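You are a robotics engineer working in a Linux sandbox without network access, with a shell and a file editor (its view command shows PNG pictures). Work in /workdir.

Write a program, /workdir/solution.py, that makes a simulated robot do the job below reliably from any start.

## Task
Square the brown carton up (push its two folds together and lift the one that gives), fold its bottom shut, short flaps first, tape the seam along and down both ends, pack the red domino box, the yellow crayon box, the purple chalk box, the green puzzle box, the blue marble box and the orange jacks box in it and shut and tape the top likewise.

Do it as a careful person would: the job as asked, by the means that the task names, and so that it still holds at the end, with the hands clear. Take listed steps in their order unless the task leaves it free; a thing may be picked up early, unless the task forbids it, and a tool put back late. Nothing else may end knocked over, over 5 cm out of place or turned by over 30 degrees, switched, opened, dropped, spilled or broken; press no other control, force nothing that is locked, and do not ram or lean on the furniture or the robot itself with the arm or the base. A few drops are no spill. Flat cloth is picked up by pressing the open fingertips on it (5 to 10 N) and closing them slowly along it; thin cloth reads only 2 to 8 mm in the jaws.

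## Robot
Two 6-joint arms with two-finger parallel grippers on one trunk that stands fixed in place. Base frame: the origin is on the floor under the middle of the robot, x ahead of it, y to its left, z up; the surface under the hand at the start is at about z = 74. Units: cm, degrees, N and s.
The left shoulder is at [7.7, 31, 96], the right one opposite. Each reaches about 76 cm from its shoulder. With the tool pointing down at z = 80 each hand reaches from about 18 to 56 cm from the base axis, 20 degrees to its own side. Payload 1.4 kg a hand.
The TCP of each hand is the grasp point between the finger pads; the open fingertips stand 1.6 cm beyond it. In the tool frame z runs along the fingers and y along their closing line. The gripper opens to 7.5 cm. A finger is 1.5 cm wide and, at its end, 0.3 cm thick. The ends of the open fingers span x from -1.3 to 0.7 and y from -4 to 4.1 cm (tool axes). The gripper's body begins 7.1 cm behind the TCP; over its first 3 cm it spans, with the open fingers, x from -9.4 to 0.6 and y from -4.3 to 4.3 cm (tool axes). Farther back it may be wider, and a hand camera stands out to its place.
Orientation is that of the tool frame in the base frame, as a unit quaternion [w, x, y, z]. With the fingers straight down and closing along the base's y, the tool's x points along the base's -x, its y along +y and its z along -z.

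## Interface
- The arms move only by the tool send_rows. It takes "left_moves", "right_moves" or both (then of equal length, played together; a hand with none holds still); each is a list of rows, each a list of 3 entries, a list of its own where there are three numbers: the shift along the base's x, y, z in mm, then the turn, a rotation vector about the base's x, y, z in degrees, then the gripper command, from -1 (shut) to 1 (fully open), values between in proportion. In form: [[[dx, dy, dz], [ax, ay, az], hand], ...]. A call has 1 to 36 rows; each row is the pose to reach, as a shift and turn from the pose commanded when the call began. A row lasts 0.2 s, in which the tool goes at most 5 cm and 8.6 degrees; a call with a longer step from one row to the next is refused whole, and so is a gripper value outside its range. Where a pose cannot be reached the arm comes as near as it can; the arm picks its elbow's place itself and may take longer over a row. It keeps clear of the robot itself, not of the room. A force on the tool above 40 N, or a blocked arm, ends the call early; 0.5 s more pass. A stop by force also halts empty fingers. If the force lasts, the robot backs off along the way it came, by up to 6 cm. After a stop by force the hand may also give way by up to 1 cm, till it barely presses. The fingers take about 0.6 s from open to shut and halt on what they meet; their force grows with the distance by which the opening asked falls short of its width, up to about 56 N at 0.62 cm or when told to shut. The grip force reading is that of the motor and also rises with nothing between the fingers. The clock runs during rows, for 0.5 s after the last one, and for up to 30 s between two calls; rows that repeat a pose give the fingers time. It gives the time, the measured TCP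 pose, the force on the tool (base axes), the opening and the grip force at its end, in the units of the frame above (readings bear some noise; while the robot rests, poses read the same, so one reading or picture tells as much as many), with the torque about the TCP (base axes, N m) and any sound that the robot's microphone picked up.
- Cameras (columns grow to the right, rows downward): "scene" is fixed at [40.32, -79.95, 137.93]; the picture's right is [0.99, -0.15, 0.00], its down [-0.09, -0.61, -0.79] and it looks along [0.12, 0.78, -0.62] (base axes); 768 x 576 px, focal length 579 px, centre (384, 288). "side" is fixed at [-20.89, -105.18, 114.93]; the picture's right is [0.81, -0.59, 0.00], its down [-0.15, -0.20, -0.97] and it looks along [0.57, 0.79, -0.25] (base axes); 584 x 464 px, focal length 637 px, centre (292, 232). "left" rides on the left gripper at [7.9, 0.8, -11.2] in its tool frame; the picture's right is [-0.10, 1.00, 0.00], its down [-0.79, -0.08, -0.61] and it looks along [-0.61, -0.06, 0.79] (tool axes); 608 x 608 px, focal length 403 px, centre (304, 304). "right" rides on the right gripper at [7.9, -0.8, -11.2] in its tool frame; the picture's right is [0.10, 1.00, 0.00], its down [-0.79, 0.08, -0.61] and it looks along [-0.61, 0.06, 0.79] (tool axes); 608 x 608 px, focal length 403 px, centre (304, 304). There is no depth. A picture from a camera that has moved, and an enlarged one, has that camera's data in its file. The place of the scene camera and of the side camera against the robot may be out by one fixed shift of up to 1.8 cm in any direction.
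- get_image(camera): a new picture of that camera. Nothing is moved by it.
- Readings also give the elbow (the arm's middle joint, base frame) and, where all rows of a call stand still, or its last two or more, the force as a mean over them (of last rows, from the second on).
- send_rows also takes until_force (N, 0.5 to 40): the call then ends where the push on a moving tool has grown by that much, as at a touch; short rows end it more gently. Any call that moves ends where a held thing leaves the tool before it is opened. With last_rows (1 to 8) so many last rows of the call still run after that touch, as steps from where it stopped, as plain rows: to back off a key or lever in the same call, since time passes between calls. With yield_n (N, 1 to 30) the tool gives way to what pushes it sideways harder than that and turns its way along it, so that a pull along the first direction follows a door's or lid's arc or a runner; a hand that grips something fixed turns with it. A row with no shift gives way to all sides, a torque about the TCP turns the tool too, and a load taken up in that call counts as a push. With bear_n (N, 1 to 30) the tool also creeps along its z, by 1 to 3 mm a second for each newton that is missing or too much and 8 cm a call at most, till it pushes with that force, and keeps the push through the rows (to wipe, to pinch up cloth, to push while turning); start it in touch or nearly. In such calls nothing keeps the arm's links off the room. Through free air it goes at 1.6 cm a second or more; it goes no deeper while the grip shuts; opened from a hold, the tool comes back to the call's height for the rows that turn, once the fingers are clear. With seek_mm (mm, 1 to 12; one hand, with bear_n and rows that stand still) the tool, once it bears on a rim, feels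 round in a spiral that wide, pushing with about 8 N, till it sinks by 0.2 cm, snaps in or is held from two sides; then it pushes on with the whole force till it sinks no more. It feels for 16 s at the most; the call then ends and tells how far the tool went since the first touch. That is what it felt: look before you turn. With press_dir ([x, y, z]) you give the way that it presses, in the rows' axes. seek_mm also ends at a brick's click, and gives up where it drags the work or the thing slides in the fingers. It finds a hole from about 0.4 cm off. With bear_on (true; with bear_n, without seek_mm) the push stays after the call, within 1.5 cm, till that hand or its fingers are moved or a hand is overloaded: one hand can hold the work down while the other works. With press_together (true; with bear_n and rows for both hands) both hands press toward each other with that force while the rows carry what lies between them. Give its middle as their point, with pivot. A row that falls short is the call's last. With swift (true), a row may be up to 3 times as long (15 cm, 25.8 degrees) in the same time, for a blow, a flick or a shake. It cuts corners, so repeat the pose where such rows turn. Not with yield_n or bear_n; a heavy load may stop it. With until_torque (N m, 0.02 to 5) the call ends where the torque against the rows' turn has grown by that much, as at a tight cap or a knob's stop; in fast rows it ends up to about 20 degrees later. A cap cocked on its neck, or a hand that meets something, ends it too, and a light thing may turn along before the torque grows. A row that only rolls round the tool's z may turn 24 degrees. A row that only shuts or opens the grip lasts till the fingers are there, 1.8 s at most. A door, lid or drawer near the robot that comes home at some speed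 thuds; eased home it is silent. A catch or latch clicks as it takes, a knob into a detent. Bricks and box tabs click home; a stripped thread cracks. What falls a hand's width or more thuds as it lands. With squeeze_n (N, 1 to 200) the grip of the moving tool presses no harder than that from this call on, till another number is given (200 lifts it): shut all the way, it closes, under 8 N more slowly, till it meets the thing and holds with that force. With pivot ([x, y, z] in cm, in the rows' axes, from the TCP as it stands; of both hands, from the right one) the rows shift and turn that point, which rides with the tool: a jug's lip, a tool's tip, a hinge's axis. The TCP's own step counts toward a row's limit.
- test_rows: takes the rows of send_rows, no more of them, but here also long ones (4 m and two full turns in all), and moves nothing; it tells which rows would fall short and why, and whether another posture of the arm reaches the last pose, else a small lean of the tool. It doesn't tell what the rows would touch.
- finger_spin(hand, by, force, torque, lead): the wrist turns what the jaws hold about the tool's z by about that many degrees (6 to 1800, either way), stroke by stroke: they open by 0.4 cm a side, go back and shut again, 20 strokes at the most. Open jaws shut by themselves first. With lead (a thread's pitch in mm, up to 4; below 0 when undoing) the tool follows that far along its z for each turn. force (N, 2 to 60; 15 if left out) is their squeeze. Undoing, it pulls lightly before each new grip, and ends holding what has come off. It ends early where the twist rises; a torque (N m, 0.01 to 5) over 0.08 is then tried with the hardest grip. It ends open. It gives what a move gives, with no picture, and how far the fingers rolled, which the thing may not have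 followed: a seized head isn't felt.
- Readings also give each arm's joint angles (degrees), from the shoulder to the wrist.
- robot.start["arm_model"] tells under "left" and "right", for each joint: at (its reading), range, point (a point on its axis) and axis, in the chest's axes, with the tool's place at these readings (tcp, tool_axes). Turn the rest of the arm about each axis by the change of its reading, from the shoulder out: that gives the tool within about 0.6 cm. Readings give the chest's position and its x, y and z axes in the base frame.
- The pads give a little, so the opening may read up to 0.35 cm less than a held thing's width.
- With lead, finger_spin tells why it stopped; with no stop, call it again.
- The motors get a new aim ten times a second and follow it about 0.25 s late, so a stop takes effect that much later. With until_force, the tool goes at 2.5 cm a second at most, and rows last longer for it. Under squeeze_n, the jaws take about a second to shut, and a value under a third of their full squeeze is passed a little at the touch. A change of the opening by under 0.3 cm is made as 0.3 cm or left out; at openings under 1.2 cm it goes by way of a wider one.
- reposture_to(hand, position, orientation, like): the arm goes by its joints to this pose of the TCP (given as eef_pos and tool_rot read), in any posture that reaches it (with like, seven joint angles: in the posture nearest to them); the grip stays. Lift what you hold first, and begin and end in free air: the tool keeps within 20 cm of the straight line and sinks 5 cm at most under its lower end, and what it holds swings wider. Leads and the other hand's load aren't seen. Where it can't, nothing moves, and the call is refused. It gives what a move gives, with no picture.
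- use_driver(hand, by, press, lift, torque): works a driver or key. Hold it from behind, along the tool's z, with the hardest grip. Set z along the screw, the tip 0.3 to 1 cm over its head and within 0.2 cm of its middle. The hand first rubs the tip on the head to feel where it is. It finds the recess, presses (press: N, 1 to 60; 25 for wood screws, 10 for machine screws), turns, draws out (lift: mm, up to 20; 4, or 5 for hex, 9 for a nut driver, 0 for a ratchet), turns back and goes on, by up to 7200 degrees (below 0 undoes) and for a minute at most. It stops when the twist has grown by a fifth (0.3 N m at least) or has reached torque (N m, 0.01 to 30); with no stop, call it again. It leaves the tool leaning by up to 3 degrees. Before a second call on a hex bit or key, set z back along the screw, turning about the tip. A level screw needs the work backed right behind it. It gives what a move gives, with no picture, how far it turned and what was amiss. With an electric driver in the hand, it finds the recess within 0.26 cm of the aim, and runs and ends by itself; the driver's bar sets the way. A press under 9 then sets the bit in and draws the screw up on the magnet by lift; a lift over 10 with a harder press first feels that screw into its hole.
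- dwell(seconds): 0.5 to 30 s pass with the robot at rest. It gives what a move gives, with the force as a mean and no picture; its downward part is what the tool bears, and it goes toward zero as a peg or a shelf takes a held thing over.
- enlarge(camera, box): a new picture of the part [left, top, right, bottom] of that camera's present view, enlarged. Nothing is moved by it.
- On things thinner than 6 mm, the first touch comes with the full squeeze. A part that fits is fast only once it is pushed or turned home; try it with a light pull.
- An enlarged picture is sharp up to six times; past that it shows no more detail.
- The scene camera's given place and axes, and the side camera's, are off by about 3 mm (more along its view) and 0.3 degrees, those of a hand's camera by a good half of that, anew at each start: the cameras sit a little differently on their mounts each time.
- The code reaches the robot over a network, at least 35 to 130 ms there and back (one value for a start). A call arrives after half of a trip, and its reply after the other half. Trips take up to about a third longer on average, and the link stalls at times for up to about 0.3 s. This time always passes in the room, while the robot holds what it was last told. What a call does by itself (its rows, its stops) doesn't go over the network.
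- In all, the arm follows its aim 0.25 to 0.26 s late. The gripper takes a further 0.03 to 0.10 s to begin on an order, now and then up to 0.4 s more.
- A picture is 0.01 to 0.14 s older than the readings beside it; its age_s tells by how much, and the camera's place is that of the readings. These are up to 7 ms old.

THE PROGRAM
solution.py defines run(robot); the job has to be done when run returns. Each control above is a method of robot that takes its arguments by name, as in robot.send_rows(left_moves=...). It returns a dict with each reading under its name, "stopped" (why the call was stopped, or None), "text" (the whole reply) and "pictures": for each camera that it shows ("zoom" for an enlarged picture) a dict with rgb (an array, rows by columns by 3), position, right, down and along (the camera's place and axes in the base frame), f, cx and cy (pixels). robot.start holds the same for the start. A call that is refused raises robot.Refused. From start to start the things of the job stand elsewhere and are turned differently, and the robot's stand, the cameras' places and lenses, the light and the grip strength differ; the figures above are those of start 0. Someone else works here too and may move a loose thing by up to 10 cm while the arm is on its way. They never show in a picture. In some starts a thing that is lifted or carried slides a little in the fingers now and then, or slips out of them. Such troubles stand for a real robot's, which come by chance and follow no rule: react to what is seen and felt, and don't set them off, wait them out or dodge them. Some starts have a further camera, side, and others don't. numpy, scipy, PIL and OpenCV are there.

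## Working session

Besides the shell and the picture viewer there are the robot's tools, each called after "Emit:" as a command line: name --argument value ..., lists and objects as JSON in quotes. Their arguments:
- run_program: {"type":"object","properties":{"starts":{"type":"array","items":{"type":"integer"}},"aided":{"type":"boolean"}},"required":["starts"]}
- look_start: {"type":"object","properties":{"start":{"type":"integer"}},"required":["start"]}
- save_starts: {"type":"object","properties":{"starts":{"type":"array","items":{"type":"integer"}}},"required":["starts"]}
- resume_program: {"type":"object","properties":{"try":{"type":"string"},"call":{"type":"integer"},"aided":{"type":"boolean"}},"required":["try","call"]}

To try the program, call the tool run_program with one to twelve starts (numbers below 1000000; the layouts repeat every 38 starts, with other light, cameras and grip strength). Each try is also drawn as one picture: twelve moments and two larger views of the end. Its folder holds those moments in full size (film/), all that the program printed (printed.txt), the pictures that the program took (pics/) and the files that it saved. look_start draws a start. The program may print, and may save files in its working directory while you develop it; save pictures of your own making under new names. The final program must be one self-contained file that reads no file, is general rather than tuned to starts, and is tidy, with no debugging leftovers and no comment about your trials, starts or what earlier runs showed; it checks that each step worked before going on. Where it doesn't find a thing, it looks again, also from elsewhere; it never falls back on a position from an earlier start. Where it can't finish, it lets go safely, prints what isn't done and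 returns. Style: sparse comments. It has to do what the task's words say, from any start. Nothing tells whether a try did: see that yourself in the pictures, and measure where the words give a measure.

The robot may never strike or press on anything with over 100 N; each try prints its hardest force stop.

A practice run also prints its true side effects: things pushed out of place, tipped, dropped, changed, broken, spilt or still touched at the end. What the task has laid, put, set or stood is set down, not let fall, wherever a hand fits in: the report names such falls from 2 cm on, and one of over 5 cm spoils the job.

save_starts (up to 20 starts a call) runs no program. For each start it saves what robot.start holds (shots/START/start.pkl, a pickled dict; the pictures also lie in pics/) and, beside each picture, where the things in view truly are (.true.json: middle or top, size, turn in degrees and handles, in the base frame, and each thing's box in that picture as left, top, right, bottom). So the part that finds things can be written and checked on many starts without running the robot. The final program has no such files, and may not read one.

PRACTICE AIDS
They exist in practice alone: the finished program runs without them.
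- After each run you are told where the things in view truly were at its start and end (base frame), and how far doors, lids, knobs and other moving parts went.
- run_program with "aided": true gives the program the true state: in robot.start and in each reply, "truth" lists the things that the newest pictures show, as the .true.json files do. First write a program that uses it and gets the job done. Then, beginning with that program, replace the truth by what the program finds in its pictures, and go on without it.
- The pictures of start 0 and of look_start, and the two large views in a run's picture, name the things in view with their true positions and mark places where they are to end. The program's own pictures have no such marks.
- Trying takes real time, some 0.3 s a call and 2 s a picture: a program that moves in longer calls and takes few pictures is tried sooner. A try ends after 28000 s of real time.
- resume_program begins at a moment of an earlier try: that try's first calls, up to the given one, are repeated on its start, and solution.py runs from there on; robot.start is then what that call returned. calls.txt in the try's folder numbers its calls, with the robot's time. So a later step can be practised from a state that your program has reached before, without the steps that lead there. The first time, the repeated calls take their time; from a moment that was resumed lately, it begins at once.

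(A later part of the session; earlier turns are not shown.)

```bash
cd /workdir && sed -n 1,400p src2/i_job.py
```

```text
# ---------------------------------------------------------------- the job

LYING, UPRIGHT = carton(-180, 90, SHUT, OPEN), carton(90, 90, SHUT, OPEN)
SHEARED = [carton(-90, wall) for wall in (55, 72, 108, 125)]
LYING_PLACE = vec(48.6, -18.5)
# the angles at which the near, the short and the far upper flaps may be left standing
FLAP_STATES = [(0, 0, 0), (0, 30, 0), (0, 65, 0), (0, 75, 12), (0, 80, 28), (0, 85, 42), (0, 88, 53), (25, 88, 53), (42, 88, 42),
               (53, 88, 53), (90, 90, 90)]
# where in the carton each toy's inner lower edge is set down
SLOTS = {"red": (-5, 1.5, 0.7), "yellow": (-5, -2.1, 1.4), "purple": (5, -2.1, 1.4), "green": (5, 1.5, 0.7),
         "blue": (0, -1.7, 3.4), "orange": (0, 1.5, 4.3)}


def over_carton(T, pts):
    return (np.abs(apply(inv(T), pts)[..., :2]) < (LONG, WIDE)).all(-1)


class Job(Gunner):
    """The steps of the job."""

    inside, effort, flap_states = dict.fromkeys(TOYS, 0.0), 7, FLAP_STATES[:1]

    def make_room(self):
        """Chooses the place to work at, and clears it and the carton's way there."""
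        edge = next((x for x in range(10, 44) if self.table.inset([(x, -8, TABLE), (x, -20, TABLE)]) > 0), None)
        expect(edge, "there is no place on the table that both hands can work at")
        self.spot = vec(np.clip(edge + 11, 43, 49), -13)
        self.landing, self.berth = self.spot + (0, 0.8 * (self.spot[0] - 43)), vec(max(self.spot[0], 47), -24)
        start, end = self.where("carton"), placed(*self.berth, -90)
        self.zones = [block((-20 - 1.5 * t, 20 + 2.5 * t), (-13.5, 13.5), (-1, 9), None, blend(start, end, t))
                      for t in np.linspace(0, 1, 5)]
        self.zones.append(block((-17, 20), (-14.5, 16), (-1, 9), None, placed(*self.spot, -90)))
        if self.in_the_way(*self.things["gun"]):
            self.stage_gun()
        for name in sorted(TOYS, key=lambda n: self.where(n)[0, 3]):
            if self.in_the_way(*self.things[name]):
                self.move_toy(name, lambda: self.waiting_places(name))
        self.zones = self.zones[-2:]

    def waiting_places(self, name):
        places = self.free_places(name, np.arange(24, 66, 3), np.arange(-4, 42, 3), (-60, -20, 20, 90), self.zones)
        base = self.bot.arm["left"].base
        places.sort(key=lambda p: max(45, np.linalg.norm(p[1][:3, 3] - base)) / 8 - min(p[0], 4.5) + abs(p[1][1, 0]))
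        return [T for room, T in places[:60] if room > 1]

    def see_sleeve(self, guess, angles, reach):
        """Finds the carton on its long wall, and the angle of its end walls; the guess is for the lower wall's middle."""
        def attempt(views, angle, T, reach):
            return locate(views, carton(0, angle), T @ pose((WIDE * cosd(angle), 0, 0)), reach, 2 * reach)

        self.bot.stand_back(apply(guess, carton(0).corners[::3]))
        views = [self.bot.view("scene", guess[:3, 3] + 6 * Z, 30)]
        seen = max((attempt(views, a, guess, reach) for a in angles), key=lambda s: s.merit)
        for step in (6, 3, 1):
            wall = seen.shape.wall
            T = seen.T @ pose((-WIDE * cosd(wall), 0, 0))
            others = [attempt(views, a, T, 0.5) for a in (wall - step, wall + step) if a > 1]
            seen = max([seen] + others, key=lambda s: s.merit)
        self.things["carton"] = seen.shape, seen.T
        if not seen.sure:
            self.see_carton([carton(0, a) for a in (2, 25, 50, 70, 90, 110)], reach=4, free=HANDS)
        return self.things["carton"][0].wall

    def square(self):
        """Holds the left fold, and lifts the right one up and over, far enough for the creases to take."""
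        beyond = 140
        for least in (89, 89, 87, 85, 85):
            shape, T = self.things["carton"]
            wall = self.see_sleeve(T @ pose((-WIDE * cosd(shape.wall), 0, 0)), (2, 25, 50, 70, 90), 3)
            if least <= wall <= 98:
                return
            if wall < 8:
                self.things["carton"] = FLAT, self.where("carton")
                self.lay_out(self.berth)
            elif wall > 78:
                beyond += 0.6 * (91 - wall)
            self.raise_fold(beyond)
        raise Failure("the carton does not stay square")

    def raise_fold(self, beyond):
        bot, (shape, T) = self.bot, self.things["carton"]
        C = T @ pose((-WIDE * cosd(shape.wall), 0, 0))
        u, v = C[:3, 0], C[:3, 1]
        flat, stay, low, slack, floor = shape.wall < 8, 0.0, 0.0, 0.0, 0.0

        def finger(x, z, lean):
            return reaching(apply(C, (x, 0, z)), aim(leaning(u, lean), -v))

        def holding(out=0.0, up=0.0):
            return finger(stay - 11 - out, low + up, 42)

        def fold_at(angle, lean=28):
            deep = np.interp(angle, (2, 30), (0, 1))
            T = finger(LONG + 2 * WIDE * cosd(angle) + 0.5 * deep + slack, floor + 2 * WIDE * sind(angle), lean)
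            return shifted(T, T[:3, 2] * (0.3 + 1.2 * deep))

        def squeeze(force):
            return {"left": force * u - 3 * Z, "right": -force * u}

        beside = finger(28.5, 1.2, 28) if flat else shifted(fold_at(shape.wall), 2 * u)
        bot.shut(*HANDS)
        self.approach(left=holding(1.5, 6), right=shifted(beside, 4.5 * Z))
        bot.move(left=holding(1.5, 1.2), right=beside, step=1.5)
        bot.settle(*HANDS)
        if flat:
            bot.move(left=holding(1.5), right=finger(28.5, 0, 28), push=each(-3 * Z), rows=3)
            floor, low = bot.miss("right")[2], bot.miss("left")[2]
            bot.move(right=finger(28.5, floor + 0.3, 28), push={"right": 0 * Z}, rows=2)
            bot.settle("right", within=0.15)
            bot.move(left=holding(), right=finger(26, floor + 0.3, 28), push=squeeze(4), rows=4)
            bot.press(**squeeze(9))
            stay, slack = bot.miss("left") @ u, bot.miss("right") @ u
            expect(abs(slack - stay) < 3, "the fingers have missed the carton's folds")
            bot.move(left=holding(), right=finger(26 + slack, floor + 2.8, 28), step=0.7)
            bot.press(**squeeze(18), rows=6)
            bot.press_together(28, rows=self.effort)
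        else:
            bot.move(left=holding(1.5), push={"left": -3 * Z}, rows=3)
            bot.move(left=holding(), right=fold_at(shape.wall), rows=4)
        for angle, force in ((20, 17), (30, 14), (45, 8), (60, 4), (75, 2), (88, 2)):
            if angle > shape.wall:
                bot.move(right=fold_at(angle), push=squeeze(force if flat else min(force, 9)), step=1.0)
                if flat and angle == 45 and (bot.miss("right") - bot.miss("left")) @ u > 0.8:
                    self.effort = 11
                    bot.move(right=fold_at(4), step=1.0)
                    raise Failure("the folds do not give")
                expect(np.linalg.norm(bot.miss("right")) < 4, "the fold does not rise")
        bot.move(right=fold_at(97, 45), push={"right": -2 * u - 2 * Z}, step=1)
        bot.press(right=-1.5 * u - 9 * Z)
        bot.move(left=[holding(2, 1), holding(7, 5), holding(16, 10)], push={"left": 0 * Z})
        for angle, lean, force in ((110, 40, 8), (122, 30, 6), (beyond, 20, 6)):
            bot.move(right=fold_at(min(angle, beyond), lean), push={"right": -u - force * Z}, step=1.0)
        bot.robot.dwell(seconds=6)
        bot.move(right=[fold_at(a, 25) for a in (125, 110, 95) if a < beyond], push={"right": -2 * Z}, step=1.5)
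        bot.move(right=[shifted(fold_at(80, 25), 2 * u + Z), shifted(fold_at(80, 25), 5 * (u + Z))], push={"right": 0 * Z})
        self.things["carton"] = carton(0), shifted(C, -3 * u)

    def tumble(self):
        """Clamps the end walls near their near edges and lifts, so that the carton rolls over onto its far wall."""
        bot, (before, T) = self.bot, self.things["carton"]
        out, low = 4.5, 1.1
        start = T @ pose((0, -out, before.middle - low))
        end = placed(*LYING_PLACE, -90) @ pose((0, -low, LYING.middle + out))
        top = TABLE + np.hypot(LYING.middle + out, before.middle - low) + 0.5
        frames = [blend(start, end, t) for t in (0.1, 0.3, 0.55, 0.8, 1, 1, 1)]
        frames = [shifted(F, rise * (top - F[2, 3]) * Z) for F, rise in zip(frames, (0.35, 0.7, 0.95, 1, 0.7, 0.3, -0.05))]

        def hands(F, off, up=0.0):
            v, poses = F[:3, 1], {}
            for hand in HANDS:
                u = bot.arm[hand].side * F[:3, 0]
                R = aim(leaning(u, 45), -v * cosd(15) + (Z + u) * sind(15) * sind(45))
                poses[hand] = reaching(F[:3, 3] - u * (LONG + 0.3 + off) + up * Z, R, vec(0.7, 0, 1.6))
            return poses

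        def squeeze(F):
            return {"left": 7.5 * F[:3, 0], "right": -7.5 * F[:3, 0]}

        def spread(F):
            return (bot.miss("right") - bot.miss("left")) @ F[:3, 0] / 2

        bot.shut(*HANDS)
        self.approach(**hands(start, 4, 2))
        bot.move(**hands(start, 1.2))
        bot.settle(*HANDS)
        bot.move(**hands(start, 0), push=squeeze(start), rows=6)
        off, stray = spread(start), each(0 * Z)
        expect(abs(off) < 1.5, "the fingers have missed the carton's end walls")
        for F in frames:
            bot.move(**{h: shifted(U, -stray[h]) for h, U in hands(F, off).items()}, push=squeeze(F), step=0.7)
            if spread(F) < -1.25:
                break
            stray = {h: np.clip(0.5 * (stray[h] + bot.miss(h) * (1, 0, 1)), -1.5, 1.5) for h in HANDS}
        bot.move(**hands(F, 1.5), push=each(0 * Z), rows=6)
        bot.move(**hands(F, 4.5, 2))
        self.see_carton([LYING, before], placed(*LYING_PLACE, -90), 4, 12, HANDS)
        expect(self.things["carton"][0] is LYING, "the carton has not turned over")

    def set_on_end(self, after):
        """Pinches the upper long flap of the lying carton, and rolls the carton onto its far end."""
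        if self.things["carton"][0].roll:
            self.slide(LYING_PLACE, within=(1.4, 5))
        place = self.landing
        bot, arm, (before, T) = self.bot, self.bot.arm["left"], self.things["carton"]
        far, near = before.corners[:, 1].max(), before.corners[:, 1].min()
        pivots = T @ pose(far * Y), placed(*place, -90) @ pose(-(WIDE + BOARD) * Y)
        frames = [shifted(blend(*pivots, t * t), min(1.5, 9 * t, 9 - 9 * t) * Z) @ pose(R=rot(X, -90 * t)) @ pose(-far * Y)
                  for t in np.linspace(0, 1, 10)]

        def pinch(x, lean, deep):
            R = aim(Y * cosd(lean) + X * sind(lean), Y * sind(lean) - X * cosd(lean))
            return reaching((x, near + deep, 2 * WIDE + 1.5 * BOARD), R, vec(-0.3, 0, 1.2))

        def before_edge(G):
            raised = G @ pose(R=rot(X, 14 * np.sign(G[2, 1])))
            return shifted(raised, (near - 2.4 - G[1, 3]) * Y - X)

        def merit(G):
            room, q = before.clearance(apply(G, outline(3.0))).min(), arm.ik(T @ before_edge(G))[0]
            margins = [arm.margin(T @ G) + 8, arm.margin(frames[-1] @ G) - 4, 4 * arm.from_trunk(q),
                       4 * arm.from_trunk(arm.ik(T @ G)[0])]
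            return min(*margins, 6, 30 * room - 9) + G[1, 3] - near - abs(G[0, 3]) / 2

        G = max((pinch(*p) for p in product((1, 0, -2, -4), (45, 52, 60, 68), (2.6, 3.2, 4))), key=merit)
        clear = before_edge(G)
        bot.jaws(left=4.5, rows=2)
        self.approach(left=T @ clear)
        bot.settle("left")
        bot.move(left=T @ G, step=1.2)
        bot.settle("left", tries=1)
        bot.jaws(left=0, squeeze=30, rows=6)
        held = 0.1 < bot.width("left") < 1.2
        if held:
            bot.move(left=[F @ G for F in frames[1:]] + [shifted(frames[-1] @ G, -0.2 * Z)], step=1.2, turn=4)
        bot.jaws(left=3.5)
        bot.move(left=frames[-1] @ shifted(G, clear[:3, 3] - G[:3, 3] - 2.5 * X) if held else T @ clear, step=1.5)
        self.see_carton([after, before], placed(*place, -90), 3, 8, HANDS)
        expect(self.things["carton"][0] is after, "the carton has not come to stand")

    def stand(self):
        shape = self.things["carton"][0]
        if shape.roll == 0:
            if abs(shape.wall - 90) > 8:
                self.square()
            self.set_on_end(carton(-90))

    def see_shear(self):
        """Finds the sleeve on its end, and the angle of its end walls."""
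        views = self.see_carton([carton(-90), *SHEARED], reach=3, turn=12, free=HANDS)
        for step in (7, 3):
            shape, T = self.things["carton"]
            seen = max((locate(views, carton(-90, shape.wall + d), T, 0.5, 4) for d in (0, -step, step)), key=lambda s: s.merit)
            self.things["carton"] = seen.shape, seen.T if seen.T[1, 0] < 0 else slid(seen.T, (0, 0, 180))
        return self.things["carton"]

    def true_up(self):
        """Sets the sleeve on its end square and in its place, if its flaps are all still up."""
        shape = self.things["carton"][0]
        if shape.roll > 0 or max(shape.flaps) >= 15:
            return
        for slack in (1, 1, 1.2, 1.4, 1.6):
            shape, T = self.see_shear()
            errors = np.linalg.norm(T[:2, 3] - self.landing), abs(yaw_of(T) + 90), abs(shape.wall - 90)
            if (np.array(errors) < slack * vec(3.5, 8, 8)).all():
                self.things["carton"] = carton(-90), T
                return
            self.carry_sleeve(placed(*self.landing, yaw_of(T) - np.clip(yaw_of(T) + 90, -40, 40)))
        raise Failure("the carton does not stay square")

    def carry_sleeve(self, goal):
        """Pinches both short flaps, takes the sleeve to the goal and bends it square."""
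        bot, (shape, T) = self.bot, self.things["carton"]
        beyond = 90 + np.clip(0.6 * (90 - shape.wall), -15, 15)
        stations = [(T, shape.wall, 0), *((blend(T, goal, t), np.interp(t, (0, 1), (shape.wall, 90)), 0.8) for t in (0, 0.5, 1)),
                    (goal, beyond, 0.8), (goal, 90, 0.8), (goal, 90, -0.3)]

        def path(hand, lean, along):
            poses = []
            for F, wall, up in stations:
                d = F[:3, :3] @ vec(cosd(wall), sind(wall), 0)
                p = apply(F, (-bot.arm[hand].side * (LONG + BOARD / 2), 0, 2 * shape.middle - 2.8 + up)) + along * d
                poses.append(reaching(p, aim(leaning(d, lean), -d), vec(-0.3, 0, 1.2)))
            return [backed(poses[0], 0.8), *poses, backed(poses[-1], 0.8)]

        paths = {h: max((path(h, *p) for p in product((30, 40, 20, 50, 10), (0, -2))),
                        key=lambda poses: min(8, bot.arm[h].margin(*poses))) for h in HANDS}
        bot.jaws(left=5.5, right=5.5, rows=2)
        self.approach(**{h: p[0] for h, p in paths.items()})
        bot.settle(*HANDS)
        bot.move(**{h: p[1] for h, p in paths.items()}, step=1.2)
        bot.jaws(left=0, right=0, squeeze=40, rows=7)
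        held = all(0.1 < bot.width(h) < 1.2 for h in HANDS)
        if held:
            bot.move(**{h: p[2:-1] for h, p in paths.items()}, step=1, turn=3, rows=3)
            self.things["carton"] = carton(-90), goal
        bot.jaws(left=4, right=4)
        bot.move(**{h: p[-1 if held else 0] for h, p in paths.items()}, step=1.5)

    def upper(self, near, short, far):
        """The standing carton's shape, with these angles of the flaps that are up."""
        if self.things["carton"][0].roll < 0:
            shape = carton(-90, 90, (near, short, far, short), OPEN)
        else:
            shape = carton(90, 90, SHUT, (far, short, near, short))
        shape.flaps = near, short, far
        return shape

    def standing(self, states):
        """The shapes that the standing carton may have, with its upper flaps in one of these states."""
        loose = self.things["carton"][0].roll < 0 and (0, 0, 0) in states
        return [self.upper(*state) for state in states] + SHEARED * loose

    def hinges(self):
        shape, T = self.things["carton"]
        return shifted(T, (shape.middle + HINGE - 0.1) * Z)

    def spread_long_flaps(self, most):
        """Bends both long flaps outward, so that the short ones can pass between them."""
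        bot, B = self.bot, self.hinges()
        u, v = B[:3, 0], B[:3, 1]

        def inside(hand, angle, up=0.0):
            s = bot.arm[hand].side
            p = apply(B, (-1.5 * s, -s * (WIDE - 0.8 + 6 * sind(angle)), 5.7 * cosd(angle) + up))
            return reaching(p, aim(leaning(s * u, 40), -s * u))

        bot.shut(*HANDS)
        self.approach(**both(inside, -20, 5))
        bot.settle(*HANDS, tries=2)
        bot.move(**both(inside, -20), step=1.5)
        force = 2.0
        for angle in np.linspace(0, most, 4):
            bot.move(**both(inside, angle), push={"left": -force * v, "right": force * v}, step=0.8, rows=3)
            force = np.clip(force + 0.8 + 0.75 * (bot.miss("left") - bot.miss("right")) @ v, 1, 9)
        bot.move(**both(inside, -10), push=each(0 * Z), step=1)
        bot.move(**both(inside, -10, 5))
        self.see_carton(free=HANDS)

    def fold_short_flaps(self, most):
        for spread in (0, 16, 26):
            if spread:
                self.true_up()
                self.spread_long_flaps(spread)
            if self.push_short_flaps(most):
                return self.see_carton([self.upper(0, 65, 0)], reach=3)
            self.see_carton(self.standing([(0, 0, 0), (0, 25, 0)]), reach=4, turn=10, free=HANDS)
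        raise Failure("the short flaps do not fold")

    def push_short_flaps(self, most):
        """Pushes them in against each other; tells whether they went."""
        bot, B = self.bot, self.hinges()
        u = B[:3, 0]

        def inward(hand, angle):
            return bot.arm[hand].side * u * cosd(angle) - Z * sind(angle)

        def on_flap(hand, angle, off=0.5, radius=5.8):
            s = bot.arm[hand].side
            p = apply(B, (-s * LONG, 0, -BOARD)) + radius * inward(hand, angle - 90) - off * inward(hand, angle)
            return reaching(p, aim(leaning(s * u, np.interp(angle, (0, 45, 90, 135), (56, 40, 32, 22))), -s * u))

        bot.jaws(left=5, right=5, rows=2)
        self.approach(**both(on_flap, 0, 4))
        bot.settle(*HANDS)
        bot.move(**both(on_flap, 0))
        force = 2.0
        for angle in [*range(12, most, 16), most]:
            bot.move(**both(on_flap, angle), push={h: force * inward(h, angle) for h in HANDS}, step=1)
            lags = [-bot.miss(h) @ inward(h, angle) for h in HANDS]
            if np.mean(lags) > 1.6 or max(lags) > 2.8:
                break
            force = np.clip(force + 1.5 * np.mean(lags) + 0.3, 1, 8)
        back = [a for a in (90, 60) if a < angle] or [angle]
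        bot.move(**{h: [on_flap(h, a) for a in back] for h in HANDS}, push=each(0 * Z), step=1.5)
        bot.move(**(both(on_flap, 30, 2, 9) if angle > 70 else both(on_flap, 0, 3, 7)))
        return angle > 100

    def fold_far_flap(self, ajar):
        """Both hands pinch it at its root and turn it in; the right hand ends pressing it down."""
        bot, B = self.bot, self.hinges()
        u, v = B[:3, 0], B[:3, 1]

        def pinch(hand, angle, radius, x=5.8, lean=32, beyond=0.0, back=0.0, off=0.0, tilt=None):
            s = bot.arm[hand].side
            R = rot(u, angle if tilt is None else tilt) @ aim(leaning(s * u, lean), -s * u)
            p = apply(B, (-s * x, WIDE + beyond, 0)) + rot(u, angle) @ (radius * Z + off * v)
            return reaching(p - back * R[:, 2], R)

        def end_grip(angle, back=0.0):
            return pinch("left", angle, 5.5, x=8.2, lean=74, back=back)

        def pin(angle, off):
            return pinch("right", angle, 5.0, x=1.5, lean=45, off=off, tilt=5)

        def turn_in(first):
            """One hand pinches first; the other keeps its short flap down until the far one covers it."""
            second, down = OTHER[first], each(1.5)
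            bot.move(**both(pinch, 15, 10.5, beyond=2.2))
            bot.settle(*HANDS)
            bot.move(**both(pinch, 15, 5, beyond=1), step=1.2)
            for opening in (6, 5, 3.5, 1.5):
                bot.move(**both(pinch, 15, 0.6), opening={first: opening, second: max(opening, 3.5)},
                         push={h: -down[h] * Z for h in HANDS}, step=1, rows=4)
                down = {h: np.clip(down[h] + 3 * bot.miss(h)[2], 0, 9) for h in HANDS}
            for hand, angles in ((first, (22, 29, 36)), (second, (43, 51))):
                bot.jaws(**{hand: 0}, squeeze=25, rows=5)
                expect(0.1 < bot.width(hand) < 1.7, "the fingers have missed the far flap")
                for angle in angles:
                    bot.move(**both(pinch, angle, 0.6), push={h: -down[h] * Z for h in HANDS}, turn=3)
                    down = {h: np.clip(down[h] + 2.5 * bot.miss(h)[2], 2, 9) for h in HANDS}
                    if bot.miss(first)[2] > 1.9:
                        bot.move(**both(pinch, 15, 0.6), push=each(0 * Z), turn=3)
                        bot.jaws(left=6, right=6)
                        bot.move(**both(pinch, 15, 5, beyond=1), step=1.2)
                        return False
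            return True

        if ajar < 20:
```

```bash
cd /workdir && sed -n 400,770p src2/i_job.py
```

```text
        if ajar < 20:
            bot.jaws(left=6, right=6)
            order = HANDS if self.things["carton"][0].roll > 0 else HANDS[::-1]
            expect(any(map(turn_in, order)), "the far flap jams on the short ones")
            bot.move(left=bot.goal("left"), opening={"left": 2}, push={"left": 0 * Z, "right": -5 * Z}, rows=3)
            bot.move(left=[pinch("left", 51, 4, x=7.5, lean=45), end_grip(51)], step=1.2, turn=5)
        else:
            bot.jaws(left=3.5)
            self.approach(left=end_grip(ajar, 6), right=shifted(pin(73, 4), 5 * Z))
            bot.settle("left")
            bot.move(left=end_grip(ajar), step=1.2)
        bot.settle("left", tries=1)
        bot.jaws(left=0, squeeze=25, rows=5)
        expect(0.1 < bot.width("left") < 1.2, "the fingers have missed the far flap's end")
        bot.press(left=-6 * Z, right=0 * Z)
        if ajar < 20:
            bot.jaws(right=2)
            bot.move(right=pinch("right", 51, 0.8, back=10), step=1.5)
        bot.move(left=end_grip(74), push={"left": -7 * Z}, turn=2.5)
        bot.jaws(right=0)
        self.see_carton([self.upper(0, 90, 74)], reach=3.5, turn=10)
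        B = self.hinges()
        u, v = B[:3, 0], B[:3, 1]
        bot.move(right=[shifted(bot.goal("right"), 3 * Z), pin(73, 4)])
        bot.settle("right")
        bot.move(right=pin(73, 0.3), step=1)
        bot.press(right=-13 * Z - 1.0 * v + 1.5 * u, left=0 * Z)
        bot.move(left=shifted(end_grip(74), 1.1 * Z), opening={"left": 3}, rows=5)
        bot.move(left=shifted(end_grip(74, 5), 1.1 * Z), step=1.2)
        bot.move(right=pin(90, 0.3), push={"right": -17 * Z}, step=0.5)
        bot.move(left=shifted(end_grip(74, 5), 9 * Z))
        self.see_carton([self.upper(0, 90, 90)], reach=2.5)
        expect(self.pressing("right", 2.7, 2.5), "the far flap is not down")

    def pressing(self, hand, across, within):
        """Whether the fingertip lies on the shut flaps, this far beyond the seam."""
        _, y, z = apply(inv(self.hinges()), self.bot.tip(hand))
        return abs(y - across) < within and abs(z - 0.6) < 1.3

    def fold_near_flap(self):
        """The left hand pushes it over, and ends pressing on both long flaps."""
        bot, B = self.bot, self.hinges()
        u, v, arm = B[:3, 0], B[:3, 1], bot.arm["left"]
        pinned, drift, more = bot.miss("right") @ v, 0.0, 0.0

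        def on_flap(angle, off=0.0):
            R = rot(u, np.interp(angle, (0, 90), (20, 0))) @ aim(leaning(u, 40), -u)
            arm.tip = vec(0.5, -1.8 * np.sign(R[:, 1] @ v), 1.6)
            return reaching(apply(B, (-3, drift - WIDE, 0)) + rot(u, -angle) @ (5.9 * Z - (0.4 + off) * v), R, arm.tip)

        bot.jaws(left=3.6)
        bot.travel("left", shifted(on_flap(0, 1.5), 5 * Z))
        bot.settle("left")
        bot.move(left=on_flap(0, 1.5), step=1.5)
        for angle, force in ((0, 1), (10, 3.5), (20, 5.5), (32, 6.5), (45, 7.5), (60, 8.5), (75, 9.5), (90, 11)):
            way = rot(u, -angle) @ v
            bot.move(left=on_flap(angle), push={"left": (force + more) * way, "right": 0.5 * v - 19 * Z}, step=1, rows=3)
            drift = np.clip(bot.miss("right") @ v - pinned, -0.7, 2.5)
            more = np.clip(more - 1.5 * (bot.tip("left") - apply(on_flap(angle), arm.tip)) @ way, -1, 5)
        arm.tip = FINGERTIP
        bot.press(left=-22 * Z, right=-3 * Z)
        bot.move(right=shifted(bot.goal("right"), 5 * Z + 3 * u), push={"right": 0 * Z}, step=1)
        self.see_carton([self.upper(90, 90, 90)], reach=2, free=["right"])
        expect(self.pressing("left", 0, 2), "the long flaps are not down")

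    def hold_down(self):
        """The left hand presses on the seam near its left end."""
        bot, B = self.bot, self.hinges()
        T = reaching(apply(B, (-8.3, 0, 0.4)), aim(leaning(B[:3, 0], 40), -B[:3, 0]), vec(0.5, 0, 1.6))
        if bot.idle(["left"]):
            bot.jaws(left=6.5, rows=2)
            self.approach(left=shifted(T, 7 * Z))
            bot.settle("left")
            bot.move(left=shifted(T, 2.2 * Z), push={"left": -4 * Z}, step=1)
        elif gap(bot.goal("left"), T)[0] > 2.5:
            bot.move(left=shifted(bot.goal("left"), 2 * Z), push={"left": 0 * Z}, step=0.6)
            bot.move(left=shifted(T, 2.2 * Z))
        else:
            return
        bot.move(left=T, push={"left": -18 * Z}, opening={"left": 3.6}, step=0.6)

    def tape_reaches(self, length):
        """Whether tape is to be seen down the right end wall, and this far along the seam."""
        for bearing in (-15, 20):
            B = self.hinges()
            close = self.glance("right", apply(B, (6, 0, -2)), 30, rot(Z, bearing) @ B[:3, 0], 45)
            views = self.see_carton([self.upper(90, 90, 90)], reach=2, views=[close] if close else [])
            down, along = self.tape_seen(self.hinges(), views)
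            if down > 4 and along > length:
                return True
        return False

    def tape_half(self, length):
        """Tapes the right end, so that the tape then reaches this far along the seam."""
        for force in (5, 6, 7):
            if not self.held:
                self.pick_gun()
            if self.bot.idle(["left"]):
                self.hold_down()
                if length < 15:
                    self.see_carton([self.upper(*state) for state in ((90, 90, 90), (40, 90, 90), (90, 90, 40))], reach=2)
                    expect(min(self.things["carton"][0].flaps) == 90, "the long flaps are not down")
            self.strip(self.hinges(), force, self.hold_down)
            self.rest_gun()
            if length > 15:
                self.let_up()
            if self.tape_reaches(length):
                return self.let_up()
        raise Failure("the tape does not stick")

    def let_up(self):
        if not self.bot.idle(["left"]):
            self.bot.move(left=shifted(self.bot.goal("left"), 4 * Z), push={"left": 0 * Z}, step=1)
            self.see_carton(free=HANDS)

    def fold_and_tape(self):
        """Folds the upper flaps down from where they stand, and lays the first strip."""
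        near, short, far = self.things["carton"][0].flaps
        self.stage_gun()
        if self.things["carton"][0].limp:
            self.true_up()
            self.slide(self.landing, within=(6, 13))
        else:
            self.slide(self.spot, within=(2, 6) if far < 20 else (4, 8))
        if near < 40:
            if short < 45:
                self.flap_states = FLAP_STATES[:3]
                self.fold_short_flaps(120)
            self.flap_states = FLAP_STATES[2:8]
            self.fold_far_flap(far)
            self.flap_states = FLAP_STATES[5:10]
            self.fold_near_flap()
        self.flap_states = FLAP_STATES[6:]
        self.tape_half(12)

    def tape_on(self):
        self.stage_gun()
        self.slide(self.spot, within=(3, 7))
        self.tape_half(20.5)

    def turn_over(self):
        if self.things["carton"][0].roll == -90:
            self.slide(self.spot, within=(4, 8))
            self.tumble()
        if self.things["carton"][0] is LYING:
            self.flap_states = FLAP_STATES[:1]
            self.set_on_end(UPRIGHT)

    def way_in(self, name):
        """The toy's poses from over the carton down to its place, where it stands on its inner edge."""
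        x, side = SLOTS[name][0], np.sign(SLOTS[name][1])
        last = pose(SLOTS[name], rot(X, 21 * side)) @ pose(side * TOYS[name][1] / 2 * Y)
        poses = [pose((0.4 * x, 0, 19.5)), pose((0.85 * x, 0, 9)),
                 pose(last[:3, 3] * (0.93, 0.55, 1) + 4 * Z, rot(X, 13 * side)), last]
        return [self.where("carton") @ P @ pose(R=rot(Z, 180 * (x < 0))) for P in poses]

    def stow(self, name):
        """Lowers the toy that the right hand holds into the carton, and takes the hand out."""
        bot, arm = self.bot, self.bot.arm["right"]
        self.approach(right=self.way_in(name)[0] @ arm.grip)
        way = [T @ arm.grip for T in self.way_in(name)]
        bot.creep("right", [blend(a, b, t) for a, b, ts in zip(way, way[1:], ((0.25, 0.6, 1), (1,), (0.4, 0.75))) for t in ts])
        bot.move(right=way[3], step=0.5, turn=2)
        expect(abs(bot.width("right") - TOYS[name][1]) < 0.6, f"the {name} box has left the hand")
        arm.weight = 0.0
        bot.press(right=-2 * Z, rows=3)
        bot.press(right=0 * Z, rows=1)
        bot.jaws(right=TOYS[name][1] + 0.9)
        del self.held["right"]
        arm.carry()
        short = max(0.0, bot.miss("right")[2] - 0.7) * Z
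        bot.move(right=[shifted(way[3], short - 2.2 * way[3][:3, 2] + 0.5 * Z), shifted(way[2], short)], step=0.9)
        bot.move(right=[shifted(way[1], short), way[0]], opening={"right": 1}, step=1.8)

    def look_inside(self):
        """The toys whose colour the carton shows more of than at the last look."""
        T, before = self.where("carton"), self.inside
        view = self.glance("right", T[:3, 3] + 4 * Z, 29, T[:3, 0], 75)
        self.see_carton(reach=2, views=[view] if view else [])
        if view:
            within = over_carton(self.where("carton"), CELLS)
            self.inside = {name: 0.25 * from_above(view, name, 4)[1][within].sum() for name in TOYS}
        return [name for name in TOYS if self.inside[name] > before[name] + 3]

    def find_fallen(self, name):
        (shape, T), before = self.things["carton"], self.inside
        near = name in TOYS and shape is UPRIGHT and gap(T, self.where(name))[0] < 22
        if not (near and name in self.look_inside()):
            self.find(name)
            if not (near and over_carton(T, self.where(name)[:3, 3])):
                return
        del self.things[name]
        self.inside = before
        for attempt in range(4):
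            if self.fish_out(name, attempt):
                return

    def see_inside(self, name):
        """Finds a toy that has fallen into the carton, where it may lie askew on others."""
        bot, C, views, found = self.bot, self.where("carton"), [], []
        target = apply(C, 4 * Z)
        bot.shut("right")
        for eye in ((7, 0, 33), (-2, 3, 33), (-2, -3, 33)):
            bot.travel("right", watching(target, apply(C, eye), C[:3, 0]))
            views.append(bot.view("right"))
            self.see_carton(reach=3, turn=8, views=views)
            C = self.where("carton")
            target = next((p + 4 * Z for p in spots(views[-1], name, 5, 4, 4) if over_carton(C, p)), target)
        for shape, level, yaw in product(toy_sides(name), (0.7, 3.7), (0, 90)):
            T = locate(views, shape, shifted(placed(*target[:2], yaw), level * Z), 3, 45).T
            found += [Sighting(views, shape, turned(T, rot(T[:3, 0], roll), apply(T, shape.size[2] * Z)),
                               (0.8, 0.8, 0.5, 0.3, 0.2), nudged, (2, 2, 1.5, 10, 10, 20)) for roll in (0, -22, 22)]
        return max(found, key=lambda s: s.evidence)

    def ways_to(self, shape, T):
        """Ways into the carton to a toy, the best first: their merit, the grip, the opening and the hand's poses."""
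        C, found = self.where("carton"), []
        for flip, lean, twist, tilt, spare in product((0, 180), (0, 12, 24, 36), (0, 15, -15, 30, -30),
                                                      (0, 11, -11, 22, -22), (2.8, 1.7)):
            grip, opening = toy_grip(shape.size, flip, lean, 0, 2.0), min(7.5, shape.size[1] + spare)
            goal = T @ pose(Z * 2 * sind(abs(tilt)), rot(Z, twist) @ rot(X, tilt)) @ grip
            middle, top = (C[:3, 3] - goal[:3, 3]) * (1, 1, 0), TABLE + 23 - goal[2, 3]
            way = [shifted(goal, t * middle + up * Z) for t, up in ((0.7, top), (0.2, 7), (0, 3), (0, 0))]
            room = min(UPRIGHT.clearance(apply(inv(C) @ U, outline(opening))).min() for U in way)
            if room > -0.3 and goal[2, 2] < -0.7 and self.bot.arm["right"].margin(*way) > 3:
                cost = (abs(twist) + abs(tilt)) / 40 + lean / 200 - 0.5 * opening
                found.append((min(room, 0.6) - cost, grip, opening, way))
        return sorted(found, key=lambda f: -f[0])

    def fish_out(self, name, attempt):
        """Takes a fallen toy out of the carton again, and lays it on the table. Tells whether it could."""
        bot, seen = self.bot, self.see_inside(name)
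        options = ((grip, opening, way, T) for _, grip, opening, way in self.ways_to(seen.shape, seen.T)[attempt:attempt + 5]
                   for T in self.handy_places(name, seen.shape) if self.ease("right", T @ grip, opening) > 0.3)
        grip, opening, way, place = next(options, [None] * 4)
        if not seen.fair or way is None:
            return False
        bot.jaws(right=opening)
        bot.travel("right", way[0])
        bot.creep("right", [blend(way[0], way[1], 0.5), *way[1:3]])
        bot.move(right=way[3], step=0.6)
        if np.linalg.norm(bot.miss("right")) < 1.4:
            bot.jaws(right=0, squeeze=TOY_SQUEEZE, rows=7)
        if abs(bot.width("right") - seen.shape.size[1]) < 0.7:
            bot.arm["right"].carry(seen.shape, shifted(grip, max(bot.miss("right")[2], 0) * Z), TOY_WEIGHT)
            self.held["right"] = name, seen.shape, place, opening
        else:
            bot.jaws(right=opening)
        bot.move(right=way[2::-1], step=1.2)
        if "right" in self.held:
            self.put("right", place, opening)
        return name in self.things

    def handy_places(self, name, shape):
        """Free places beside the carton, the best for the right hand first."""
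        found = self.free_places(name, np.arange(27, 54, 3), np.arange(-11, 11, 3), (0, 30, 60, 90, -40, 180, 210),
                                 [block((-14, 14), (-11, 11), (-1, 9), None, self.where("carton"))], shape)
        found.sort(key=lambda p: gap(p[1], placed(38, -3, 30))[0] + abs(wrap(yaw_of(p[1]) - 30, 180)) / 15 - min(p[0], 6))
        return [T for room, T in found[:110] if room > 2]

    def pack(self, name):
        size = TOYS[name]
        grip, opening = toy_grip(size, 0, 24 if SLOTS[name][0] else 3, 0, 1.7), size[1] + 2

        def handy(T):
            return max((self.ease("right", slid(T, (0, 0, turn)) @ grip, opening, [name]), turn) for turn in (0, 180))

        def places():
            return (T for T in self.handy_places(name, self.things[name][0]) if handy(T)[0] > 0.8)

        def plan():
            shape, T = self.things[name]
            ease, turn = handy(T)
            if ease < 0.2 or shape.size != size:
                raise Moved(f"the {name} box has moved")
            self.things[name] = shape, slid(T, (0, 0, turn))
            return grip, opening, np.eye(4)

        if name not in self.things:
            return
        self.slide(vec(np.clip(self.spot[0] - 4, 40, 43), -26), within=(2.5, 6))
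        for _ in range(5):
            if self.things[name][0].size != size:
                self.draw_near(name)
            elif handy(self.where(name))[0] < 0.6:
                self.move_toy(name, places)
        self.take("right", name, plan, TOY_SQUEEZE, size[1], TOY_WEIGHT)
        self.stow(name)
        self.look_inside()

    def recover(self):
        """Lets go, and sees how the carton has been left."""
        self.let_go()
        if self.table is None:
            return
        shape = self.things["carton"][0]
        if shape.roll == 0:
            shapes = [carton(0, wall) for wall in (2, 25, 50, 70, 90, 110)] + [carton(-90)]
        elif shape is LYING:
            shapes = [LYING, UPRIGHT]
        else:
            shapes = self.standing(self.flap_states) + [LYING] * (shape.roll < 0 and shape.flaps[0] == 90)
        views = self.see_carton(shapes, reach=6, turn=30, free=HANDS)
        shape, T = self.things["carton"]
        if shape.roll % 180 and shape.wall == 90 and len(self.flap_states) > 1:
            views += filter(None, (self.glance(h, T[:3, 3] + shape.middle * Z, 40) for h in HANDS
                                   if all(view.camera != h for view in views)))
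            self.see_flaps(views)

    def see_flaps(self, views):
        """Finds the angles at which the upper flaps have been left standing."""
        def best(states, T):
            return max((Sighting(views, self.upper(*state), T) for state in states), key=lambda s: s.evidence)

        seen = best(self.flap_states, self.where("carton"))
        for i in (1, 2, 0) if seen.shape.flaps[0] < 90 else ():
            old = seen.shape.flaps
            seen = best([(*old[:i], a, *old[i + 1:]) for a in range(old[i] - 15, old[i] + 16, 3) if 0 <= a <= 90], seen.T)
        self.things["carton"] = seen.shape, seen.T

    def persist(self, step, *args):
        """Does a step; after a mishap, puts things in order and does it again."""
        mishaps = 0.0
        while True:
            try:
                if mishaps:
                    self.recover()
                return step(*args)
            except Exception as trouble:
                mishaps += 0.5 if isinstance(trouble, Moved) else 1
                if mishaps >= 5:
                    raise

    def steps(self):
        def seal(end):
            return [(f"folding the {end} shut", self.fold_and_tape),
                    (f"turning the carton for the {end}'s second strip", lambda: self.slide(self.spot, half_turn=True)),
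                    (f"taping the {end}'s second end", self.tape_on)]

        return [("finding the carton", self.calibrate), ("finding the other things", self.survey),
                ("making room", self.make_room), ("squaring the carton", self.square), ("standing it on end", self.stand),
                *seal("bottom"), ("turning it upright", self.turn_over),
                *[(f"packing the {name} box", lambda name=name: self.pack(name)) for name in TOYS],
                *seal("top"), ("putting the tape gun back", self.return_gun)]

    def leave(self):
        """Lets go of everything, and takes the hands clear."""
        for step in (self.let_go, self.return_gun, lambda: self.bot.stand_back(BENCH)):
            try:
                step()
            except Exception as trouble:
                print("While clearing up:", trouble)


def run(robot):
    job = Job(robot)
    steps = job.steps()
    for i, (what, step) in enumerate(steps):
        try:
            job.persist(step)
        except Exception as trouble:
            print(f"Stopped: {trouble}. Not done: {', '.join(what for what, _ in steps[i:])}.")
            break
    else:
        print("The carton is packed and taped.")
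    job.leave()
```

```bash
cd /workdir && cat exp/dev2.py && cat exp/x1.py && cat mk.sh
```

```text
# ---- development helpers
import json, pickle, time, os, traceback
np.set_printoptions(precision=2, suppress=True, linewidth=200)
_LOG = open('log.txt', 'a'); _TR = open('trace.txt', 'a'); _JL = open('joints.pk', 'ab'); DRY = False; _J = [None]; _N = [0]; _T = {}; _T0 = time.time()
def log(*a):
    print(*a, file=_LOG, flush=True)
def origin(skip=()):
    skip=(*skip,'creep')
    fs = [f for f in traceback.extract_stack() if f.filename.endswith('solution.py') and not f.name.startswith(('_', '<', 'origin')) and f.name not in skip]
    return '>'.join(f'{f.name}:{f.lineno}' for f in fs[-2:])
class Counter:
    def __init__(self, robot, n=0):
        self._r, self.n, self.start, self.Refused = robot, n, robot.start, robot.Refused
    def __getattr__(self, name):
        f = getattr(self._r, name)
        def g(**k):
            self.n += 1; r = f(**k)
            if not DRY and name in ('send_rows', 'dwell') and _J[0]:
                b = _J[0].bot; old, b.last = b.last, r
                pickle.dump((self.n, name, k, {h: (a.nominal.ik(a.sent)[0], b.joints(h), a.way.copy(), a.trim.copy(), a.push.copy(), a.weight, r[h+"_contact_force"], r["stopped"]) for h, a in b.arm.items()}), _JL); _JL.flush(); b.last = old
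            if r.get('truth') and r.get('pictures'): _T.update({t['name']: dict(t, n=self.n) for t in r['truth']})
            return r
        return g
class _P(pickle.Pickler):
    def persistent_id(self, o):
        if isinstance(o, type) and globals().get(o.__name__) is o and o.__module__ == Bot.__module__: return o.__name__
        if isinstance(o, Counter): return 'robot'
class _U(pickle.Unpickler):
    def persistent_load(self, k): return self.robot if k == 'robot' else globals()[k]
def checkpoint(j, name):
    if DRY: log('#', name); return
    with open(name + '.ck', 'wb') as f: _P(f).dump((j.bot.robot.n, _N[0], j))
    log(f'CHECKPOINT {name} call {j.bot.robot.n} t {j.bot.last["clock"]} real {time.time()-_T0:.0f}')
def begin(robot, ck=None):
    rob = Counter(robot)
    if ck is None: _J[0] = Job(rob)
    else:
        u = _U(open('/workdir/runs/' + ck + '.ck', 'rb')); u.robot = rob; rob.n, _N[0], _J[0] = u.load()
        for a in _J[0].bot.arm.values(): a.__dict__.setdefault('lag', np.array([-STICTION, STICTION]))
    return _J[0]
def fresh(): return {k: t for k, t in _T.items() if t['n'] >= _J[0].bot.robot.n - 3}
def flaps(T): return {''.join(w[0] for w in k.split()[2:]): t['now'] for k, t in T.items() if k.startswith('brown carton') and 'now' in t}
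def cshort(T=None):
    T = fresh() if T is None else T; f = flaps(T); c = T.get('brown carton'); w = f.get('lw', f.get('rw', 180 - f['bw'] if 'bw' in f else None))
    return (f"{c['centre']} yaw {c['yaw']} tilt {c['tilt']}" if c else '-') + f' wall {w} ' + ' '.join(f'{k}={v:.0f}' for k, v in sorted(f.items()) if k.endswith('f') and abs(v) > 2)
def keep(v, tag):
    _N[0] += 1; name = f's{_N[0]:03d}_{tag}_{v.camera}'; cv2.imwrite(name + '.png', v.raw[..., ::-1]); j = _J[0]
    with open(name + '.pk', 'wb') as f: _P(f).dump(dict(T=v.T, f=v.f, c=v.centre, free=np.packbits(v.free > .5), gains=j.bot.gains.get(v.camera), things={k: t for k, t in j.things.items()}, truth=fresh(), camera=v.camera))
_view = Bot.view
def _viewed(self, camera, around=None, radius=0.0, picture=None):
    picture = picture or self.picture(camera, around, radius); v = _view(self, camera, picture=picture); v.raw = picture['rgb']
    if not DRY: keep(v, origin(('view', 'glance', 'sweep', 'snap')).split('>')[-1].split(':')[0])
    return v
Bot.view = _viewed
def snap(tag='', cam='side', around=None, r=24):
    j = _J[0]; b = j.bot
    if DRY: return
    if cam == 'side' and not hasattr(b, 'side'):
        try: b.side = b.robot.get_image(camera='side')['pictures']['side']
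        except Exception: b.side = None
    if cam == 'side' and b.side is None: cam = 'scene'
    around = j.where('carton')[:3, 3] + 11 * Z if around is None else np.asarray(around, float)
    if cam == 'side':
        old, b.scene = b.scene, b.side; whole = View(b.side, camera_pose(b.side)); b.scene = old
        H, W = whole.free.shape; s = whole.f * r / np.linalg.norm(around - whole.T[:3, 3]); uv = whole.project(around)
        p = b.robot.enlarge(camera='side', box=[int(c) for c in (max(0, uv[0] - s * 4 / 3), max(0, uv[1] - s), min(W, uv[0] + s * 4 / 3), min(H, uv[1] + s))])['pictures']['zoom']
    else: p = b.picture(cam, around, r)
    _N[0] += 1; cv2.imwrite(f's{_N[0]:03d}_{tag}_snap.png', p['rgb'][..., ::-1]); log('  TRUE', tag, cshort())
def brief(tag, hands=HANDS):
    b = _J[0].bot; log(f"  {tag} " + ' | '.join(f"{h[0]} {b.tip(h).round(1)} e{b.miss(h).round(1)} w{b.width(h)}" for h in hands))
def show(T): return f'({T[0,3]:.1f},{T[1,3]:.1f},{yaw_of(T):.0f})'
_send = Bot.send
def _sent(self, rows, opening=None, **o):
    why = _send(self, rows, opening, **o)
    if not DRY:
        print(self.robot.n, origin(('play', 'move', 'press')), *[f"{h[0]} {self.tip(h).round(1)} e{self.miss(h).round(1)} r{gap(self.read(h), self.goal(h))[1]:.0f} w{self.width(h)}" + (f" p{self.arm[h].push.round(0)}" if np.any(self.arm[h].push) else '') for h in HANDS if h in rows or np.any(self.arm[h].push)], *[l for l in self.last['text'].splitlines() if l.startswith('heard')], file=_TR, flush=True)
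    if why: log('  !! STOP', origin(('play', 'move', 'press', 'settle', 'travel')), why[:130])
    return why
Bot.send = _sent
_play = Bot.play
def _played(self, poses, push=None, **o):
    for h, path in poses.items():
        ms = [self.arm[h].ik(T) for T in path]; i = int(np.argmin([m[1] for m in ms]))
        if ms[i][1] < -1: log('  !! REACH', origin(('play', 'move', 'press', 'settle')), h, path[i][:3, 3], ms[i][0].round(0), round(ms[i][1], 1))
    return _play(self, poses, push, **o)
Bot.play = _played
_see = Lookout.see_carton
def _seen(self, shapes=None, guess=None, *a, **k):
    g = self.where('carton') if guess is None else guess; views = _see(self, shapes, guess, *a, **k); sh, T = self.things['carton']
    if not DRY:
        s = Sighting(views, sh, T, (.2,)); log(f'  see {origin(("see_carton",))} {show(g)}->{show(T)} r{sh.roll} w{sh.wall} n{s.count} sh{s.share:.2f} sc{s.score:.2f} v{len(views)} |', cshort())
    return views
Lookout.see_carton = _seen
_adjust = adjust
def adjust(bot, fits, T):
    U, m = _adjust(bot, fits, T); log('  cal', ''.join(v.camera[0] for v, _ in fits), m.round(0).astype(int), show(U), bot.arm['left'].offset.round(1), bot.arm['right'].offset.round(1)); return U, m
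def true_of(name):
    return next((t for k, t in _T.items() if k.startswith(name if name != 'gun' else 'red tape gun') and (name == 'gun' or k.endswith('box'))), None)
def report(j):
    out = []
    for k, (s, T) in j.things.items():
        t = true_of(k) if k in TOYS or k == 'gun' else None
        if t and k == 'gun': T = T @ pose((-4.0, -.8, 0))
        out.append(f'{k}{show(T)}' + (f'e{(T[:2,3]-t["centre"][:2]).round(1)}{wrap(yaw_of(T)-t["yaw"],180):.0f}' if t else ''))
    log('  ', ' '.join(out))
_Failure_init = Failure.__init__
def _failing(self, *a):
    _Failure_init(self, *a); log('  !! FAIL', origin(('expect', 'play', 'move', 'press', 'settle')), str(a[0])[:100] if a else '')
Failure.__init__ = _failing
_run = run
def run(robot):
    try: main(robot)
    except Exception as e:
        log('ABORT', repr(e)[:200], [(f.name, f.lineno) for f in traceback.extract_tb(e.__traceback__)][1:])
        if not DRY and 'carton' in _J[0].things: snap('abort', r=30)
def watch(fn, every=1, split=0, r=24):
    """after each move made by the function fn: log the truth and keep a picture"""
    old = Bot.move; k = [0]
    def move(self, *a, **o):
        hands = [h for h in HANDS if h in o]; line = sys._getframe(1).f_lineno
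        if sys._getframe(1).f_code.co_name != fn: return old(self, *a, **o)
        parts = [o]
        if split and all(isinstance(o[h], list) for h in hands): parts = [{**o, **{h: o[h][i] for h in hands}} for i in range(len(o[hands[0]]))]
        elif split and not any(isinstance(o[h], list) for h in hands) and any(np.any(self.arm[h].push) for h in hands):
            n = max(1, int(max(gap(self.goal(h), o[h])[0] for h in hands) / split)); parts = [{**o, **{h: blend(self.goal(h), o[h], (i + 1) / n) for h in hands}} for i in range(n)]
        for p in parts:
            old(self, *a, **p)
            if not DRY and any(np.any(self.arm[h].push) for h in HANDS):
                k[0] += 1
                if k[0] % every == 0: snap(f'{fn}{line}', r=r); brief('    ')
    Bot.move = move
import sys
def watch2(fn, r=26, parts=3):
    """after each move made by fn (lists of waypoints in a few parts): log the truth and keep a picture"""
    old = Bot.move
    def move(self, *a, **o):
        if sys._getframe(1).f_code.co_name != fn or DRY: return old(self, *a, **o)
        hands = [h for h in HANDS if h in o]; n = max(len(o[h]) if isinstance(o[h], list) else 1 for h in hands)
        for ix in np.array_split(np.arange(n), min(parts, n)):
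            old(self, *a, **{**o, **{h: [o[h][i] for i in ix] for h in hands if isinstance(o[h], list)}})
            snap(f'{fn}{sys._getframe(1).f_lineno}', r=r); brief('    ', hands)
    Bot.move = move

_tape_seen = Gunner.tape_seen
def _tseen(self, B, view):
    r = [6, 22] if DRY else _tape_seen(self, B, view); log('  tape', np.round(r, 1), 'rips', self.bot.heard.count('rip'), 'snap' in self.bot.heard); return r
Gunner.tape_seen = _tseen
_held = Gunner.see_gun_held
def _hseen(self):
    if DRY: return
    a = self.bot.arm['right']; g = a.grip; _held(self); G = self.bot.read('right') @ inv(a.grip); t = true_of('gun')
    log('  held', difference(g, a.grip).round(1), 'mid', apply(G, (-4, -.8, 2.9)).round(1), 'tilt %.0f' % np.degrees(np.arccos(G[2, 2])), t and (t['centre'], t['tilt']))
Gunner.see_gun_held = _hseen
def toys(j, n):
    t = true_of(n)
    if t: log('  TOY', n, apply(inv(j.where('carton')), t['centre']).round(1), round(wrap(t['yaw'] - yaw_of(j.where('carton')), 180)), t['tilt'])
def upgrade(j):
    j.bot.table=j.table
    if hasattr(j,'spot'): j.__dict__.setdefault('landing', j.spot + (0, 0.8 * (j.spot[0] - 43)))
    sh=j.things['carton'][0]; sh.__dict__.setdefault('limp', sh.roll<=0 and sh.roll>-180 and max(sh.flaps)<45)
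    return j
_up=upgrade
def upgrade(j):
    _up(j); sh,T=j.things.get('gun',(None,None))
    if sh is not None: j.things['gun']=next((s for s in FALLEN_GUNS if s.roll==getattr(sh,'roll',0)),GUN),T
    return j
def resync(j, n):
    """for a resume from a call between checkpoints"""
    b=j.bot; b.last=b.robot.start; b.robot.n=n
    for h,a in b.arm.items(): a.sent,a.goal,a.push,a.trim,a.opening,a.adrift,a.turning=b.reported(h),b.read(h),0*Z,np.zeros(6),b.width(h),True,b.joints(h)
def go_on(j,frm,to):
    steps=dict(zip(NAMES,j.steps()))
    for name in NAMES[NAMES.index(frm)+1:NAMES.index(to)+1]:
        j.persist(steps[name][1])
        if name in ('survey','room','end'): report(j)
        if name in TOYS: toys(j,name)
        checkpoint(j,name)
    if to=='end': j.leave(); log('DONE')
NAMES=['cal','survey','room','square','stand','half','turned','taped','upright',*TOYS,'half2','turned2','taped2','end']
_srch=Lookout.search
def _search(self,name,*a,**k):
    _srch(self,name,*a,**k); t=true_of(name); log('  found',name,getattr(self.things[name][0],'roll',''),show(self.where(name)),t and (t['centre'],t['yaw'],t['tilt']))
Lookout.search=_search
_persist=Job.persist
def _persisting(self,step,*a):
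    def loud(f):
        def g(*a):
            try: return f(*a)
            except Failure: raise
            except Exception as e:
                log('  !! FAIL CRASH',repr(e)[:150],[(f.name,f.lineno) for f in traceback.extract_tb(e.__traceback__)][-4:]); raise
        return g
    self.recover=loud(lambda:Job.recover(self))
    try: return _persist(self,loud(step),*a)
    finally: del self.recover
Job.persist=_persisting
_resume=Bot.resume
def _resumed(self,why,rows):
    m={h:self.miss(h).round(1) for h in HANDS}; ok=_resume(self,why,rows)
    if 'blocked' in why: log('  !! RESUME',ok,origin(('play','move','press','settle','travel','send')),why[:30],m,{h:self.miss(h).round(1) for h in HANDS})
    return ok
Bot.resume=_resumed
_si=Job.see_inside
def _see_inside(self,name):
    s=_si(self,name); t=true_of(name); m=apply(s.T,s.shape.size[2]/2*Z)
    log('  inside',name,s.shape.size,s.count,'sh%.2f sc%.2f'%(s.share,s.score),s.fair,apply(inv(self.where('carton')),m),'tilt %.0f'%np.degrees(np.arccos(s.T[2,2])),t and ((m-t['centre']).round(1),round(wrap(yaw_of(s.T)-t['yaw'],180)),t['tilt'],self.bot.robot.n-t['n'])); return s
Job.see_inside=_see_inside
_stow=Job.stow; _done=set(); _rng=np.random.default_rng(2)
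def stow(self,name):
    if name in _done: return _stow(self,name)
    _done.add(name); b=self.bot; T=self.way_in(name)[0]@b.arm['right'].grip
    b.travel('right',turned(shifted(T,_rng.uniform((-2,-2,0),(2,4,2))),rot(Z,_rng.uniform(-12,12)),T[:3,3])); b.jaws(right=7.5)
    raise Failure('test drop')
Job.stow=stow
def main(robot):
    j=upgrade(begin(robot,FROM)); b=j.bot
    j.things['carton']=UPRIGHT,j.where('carton')
    go_on(j,'upright','orange')
#!/bin/bash
# usage: mk.sh exp/file.py  -> solution.py = src2/*.py + dev2 + file
cd /workdir; cat src2/*.py exp/dev2.py "$@" > solution.py; python3 -m py_compile solution.py && echo built
```

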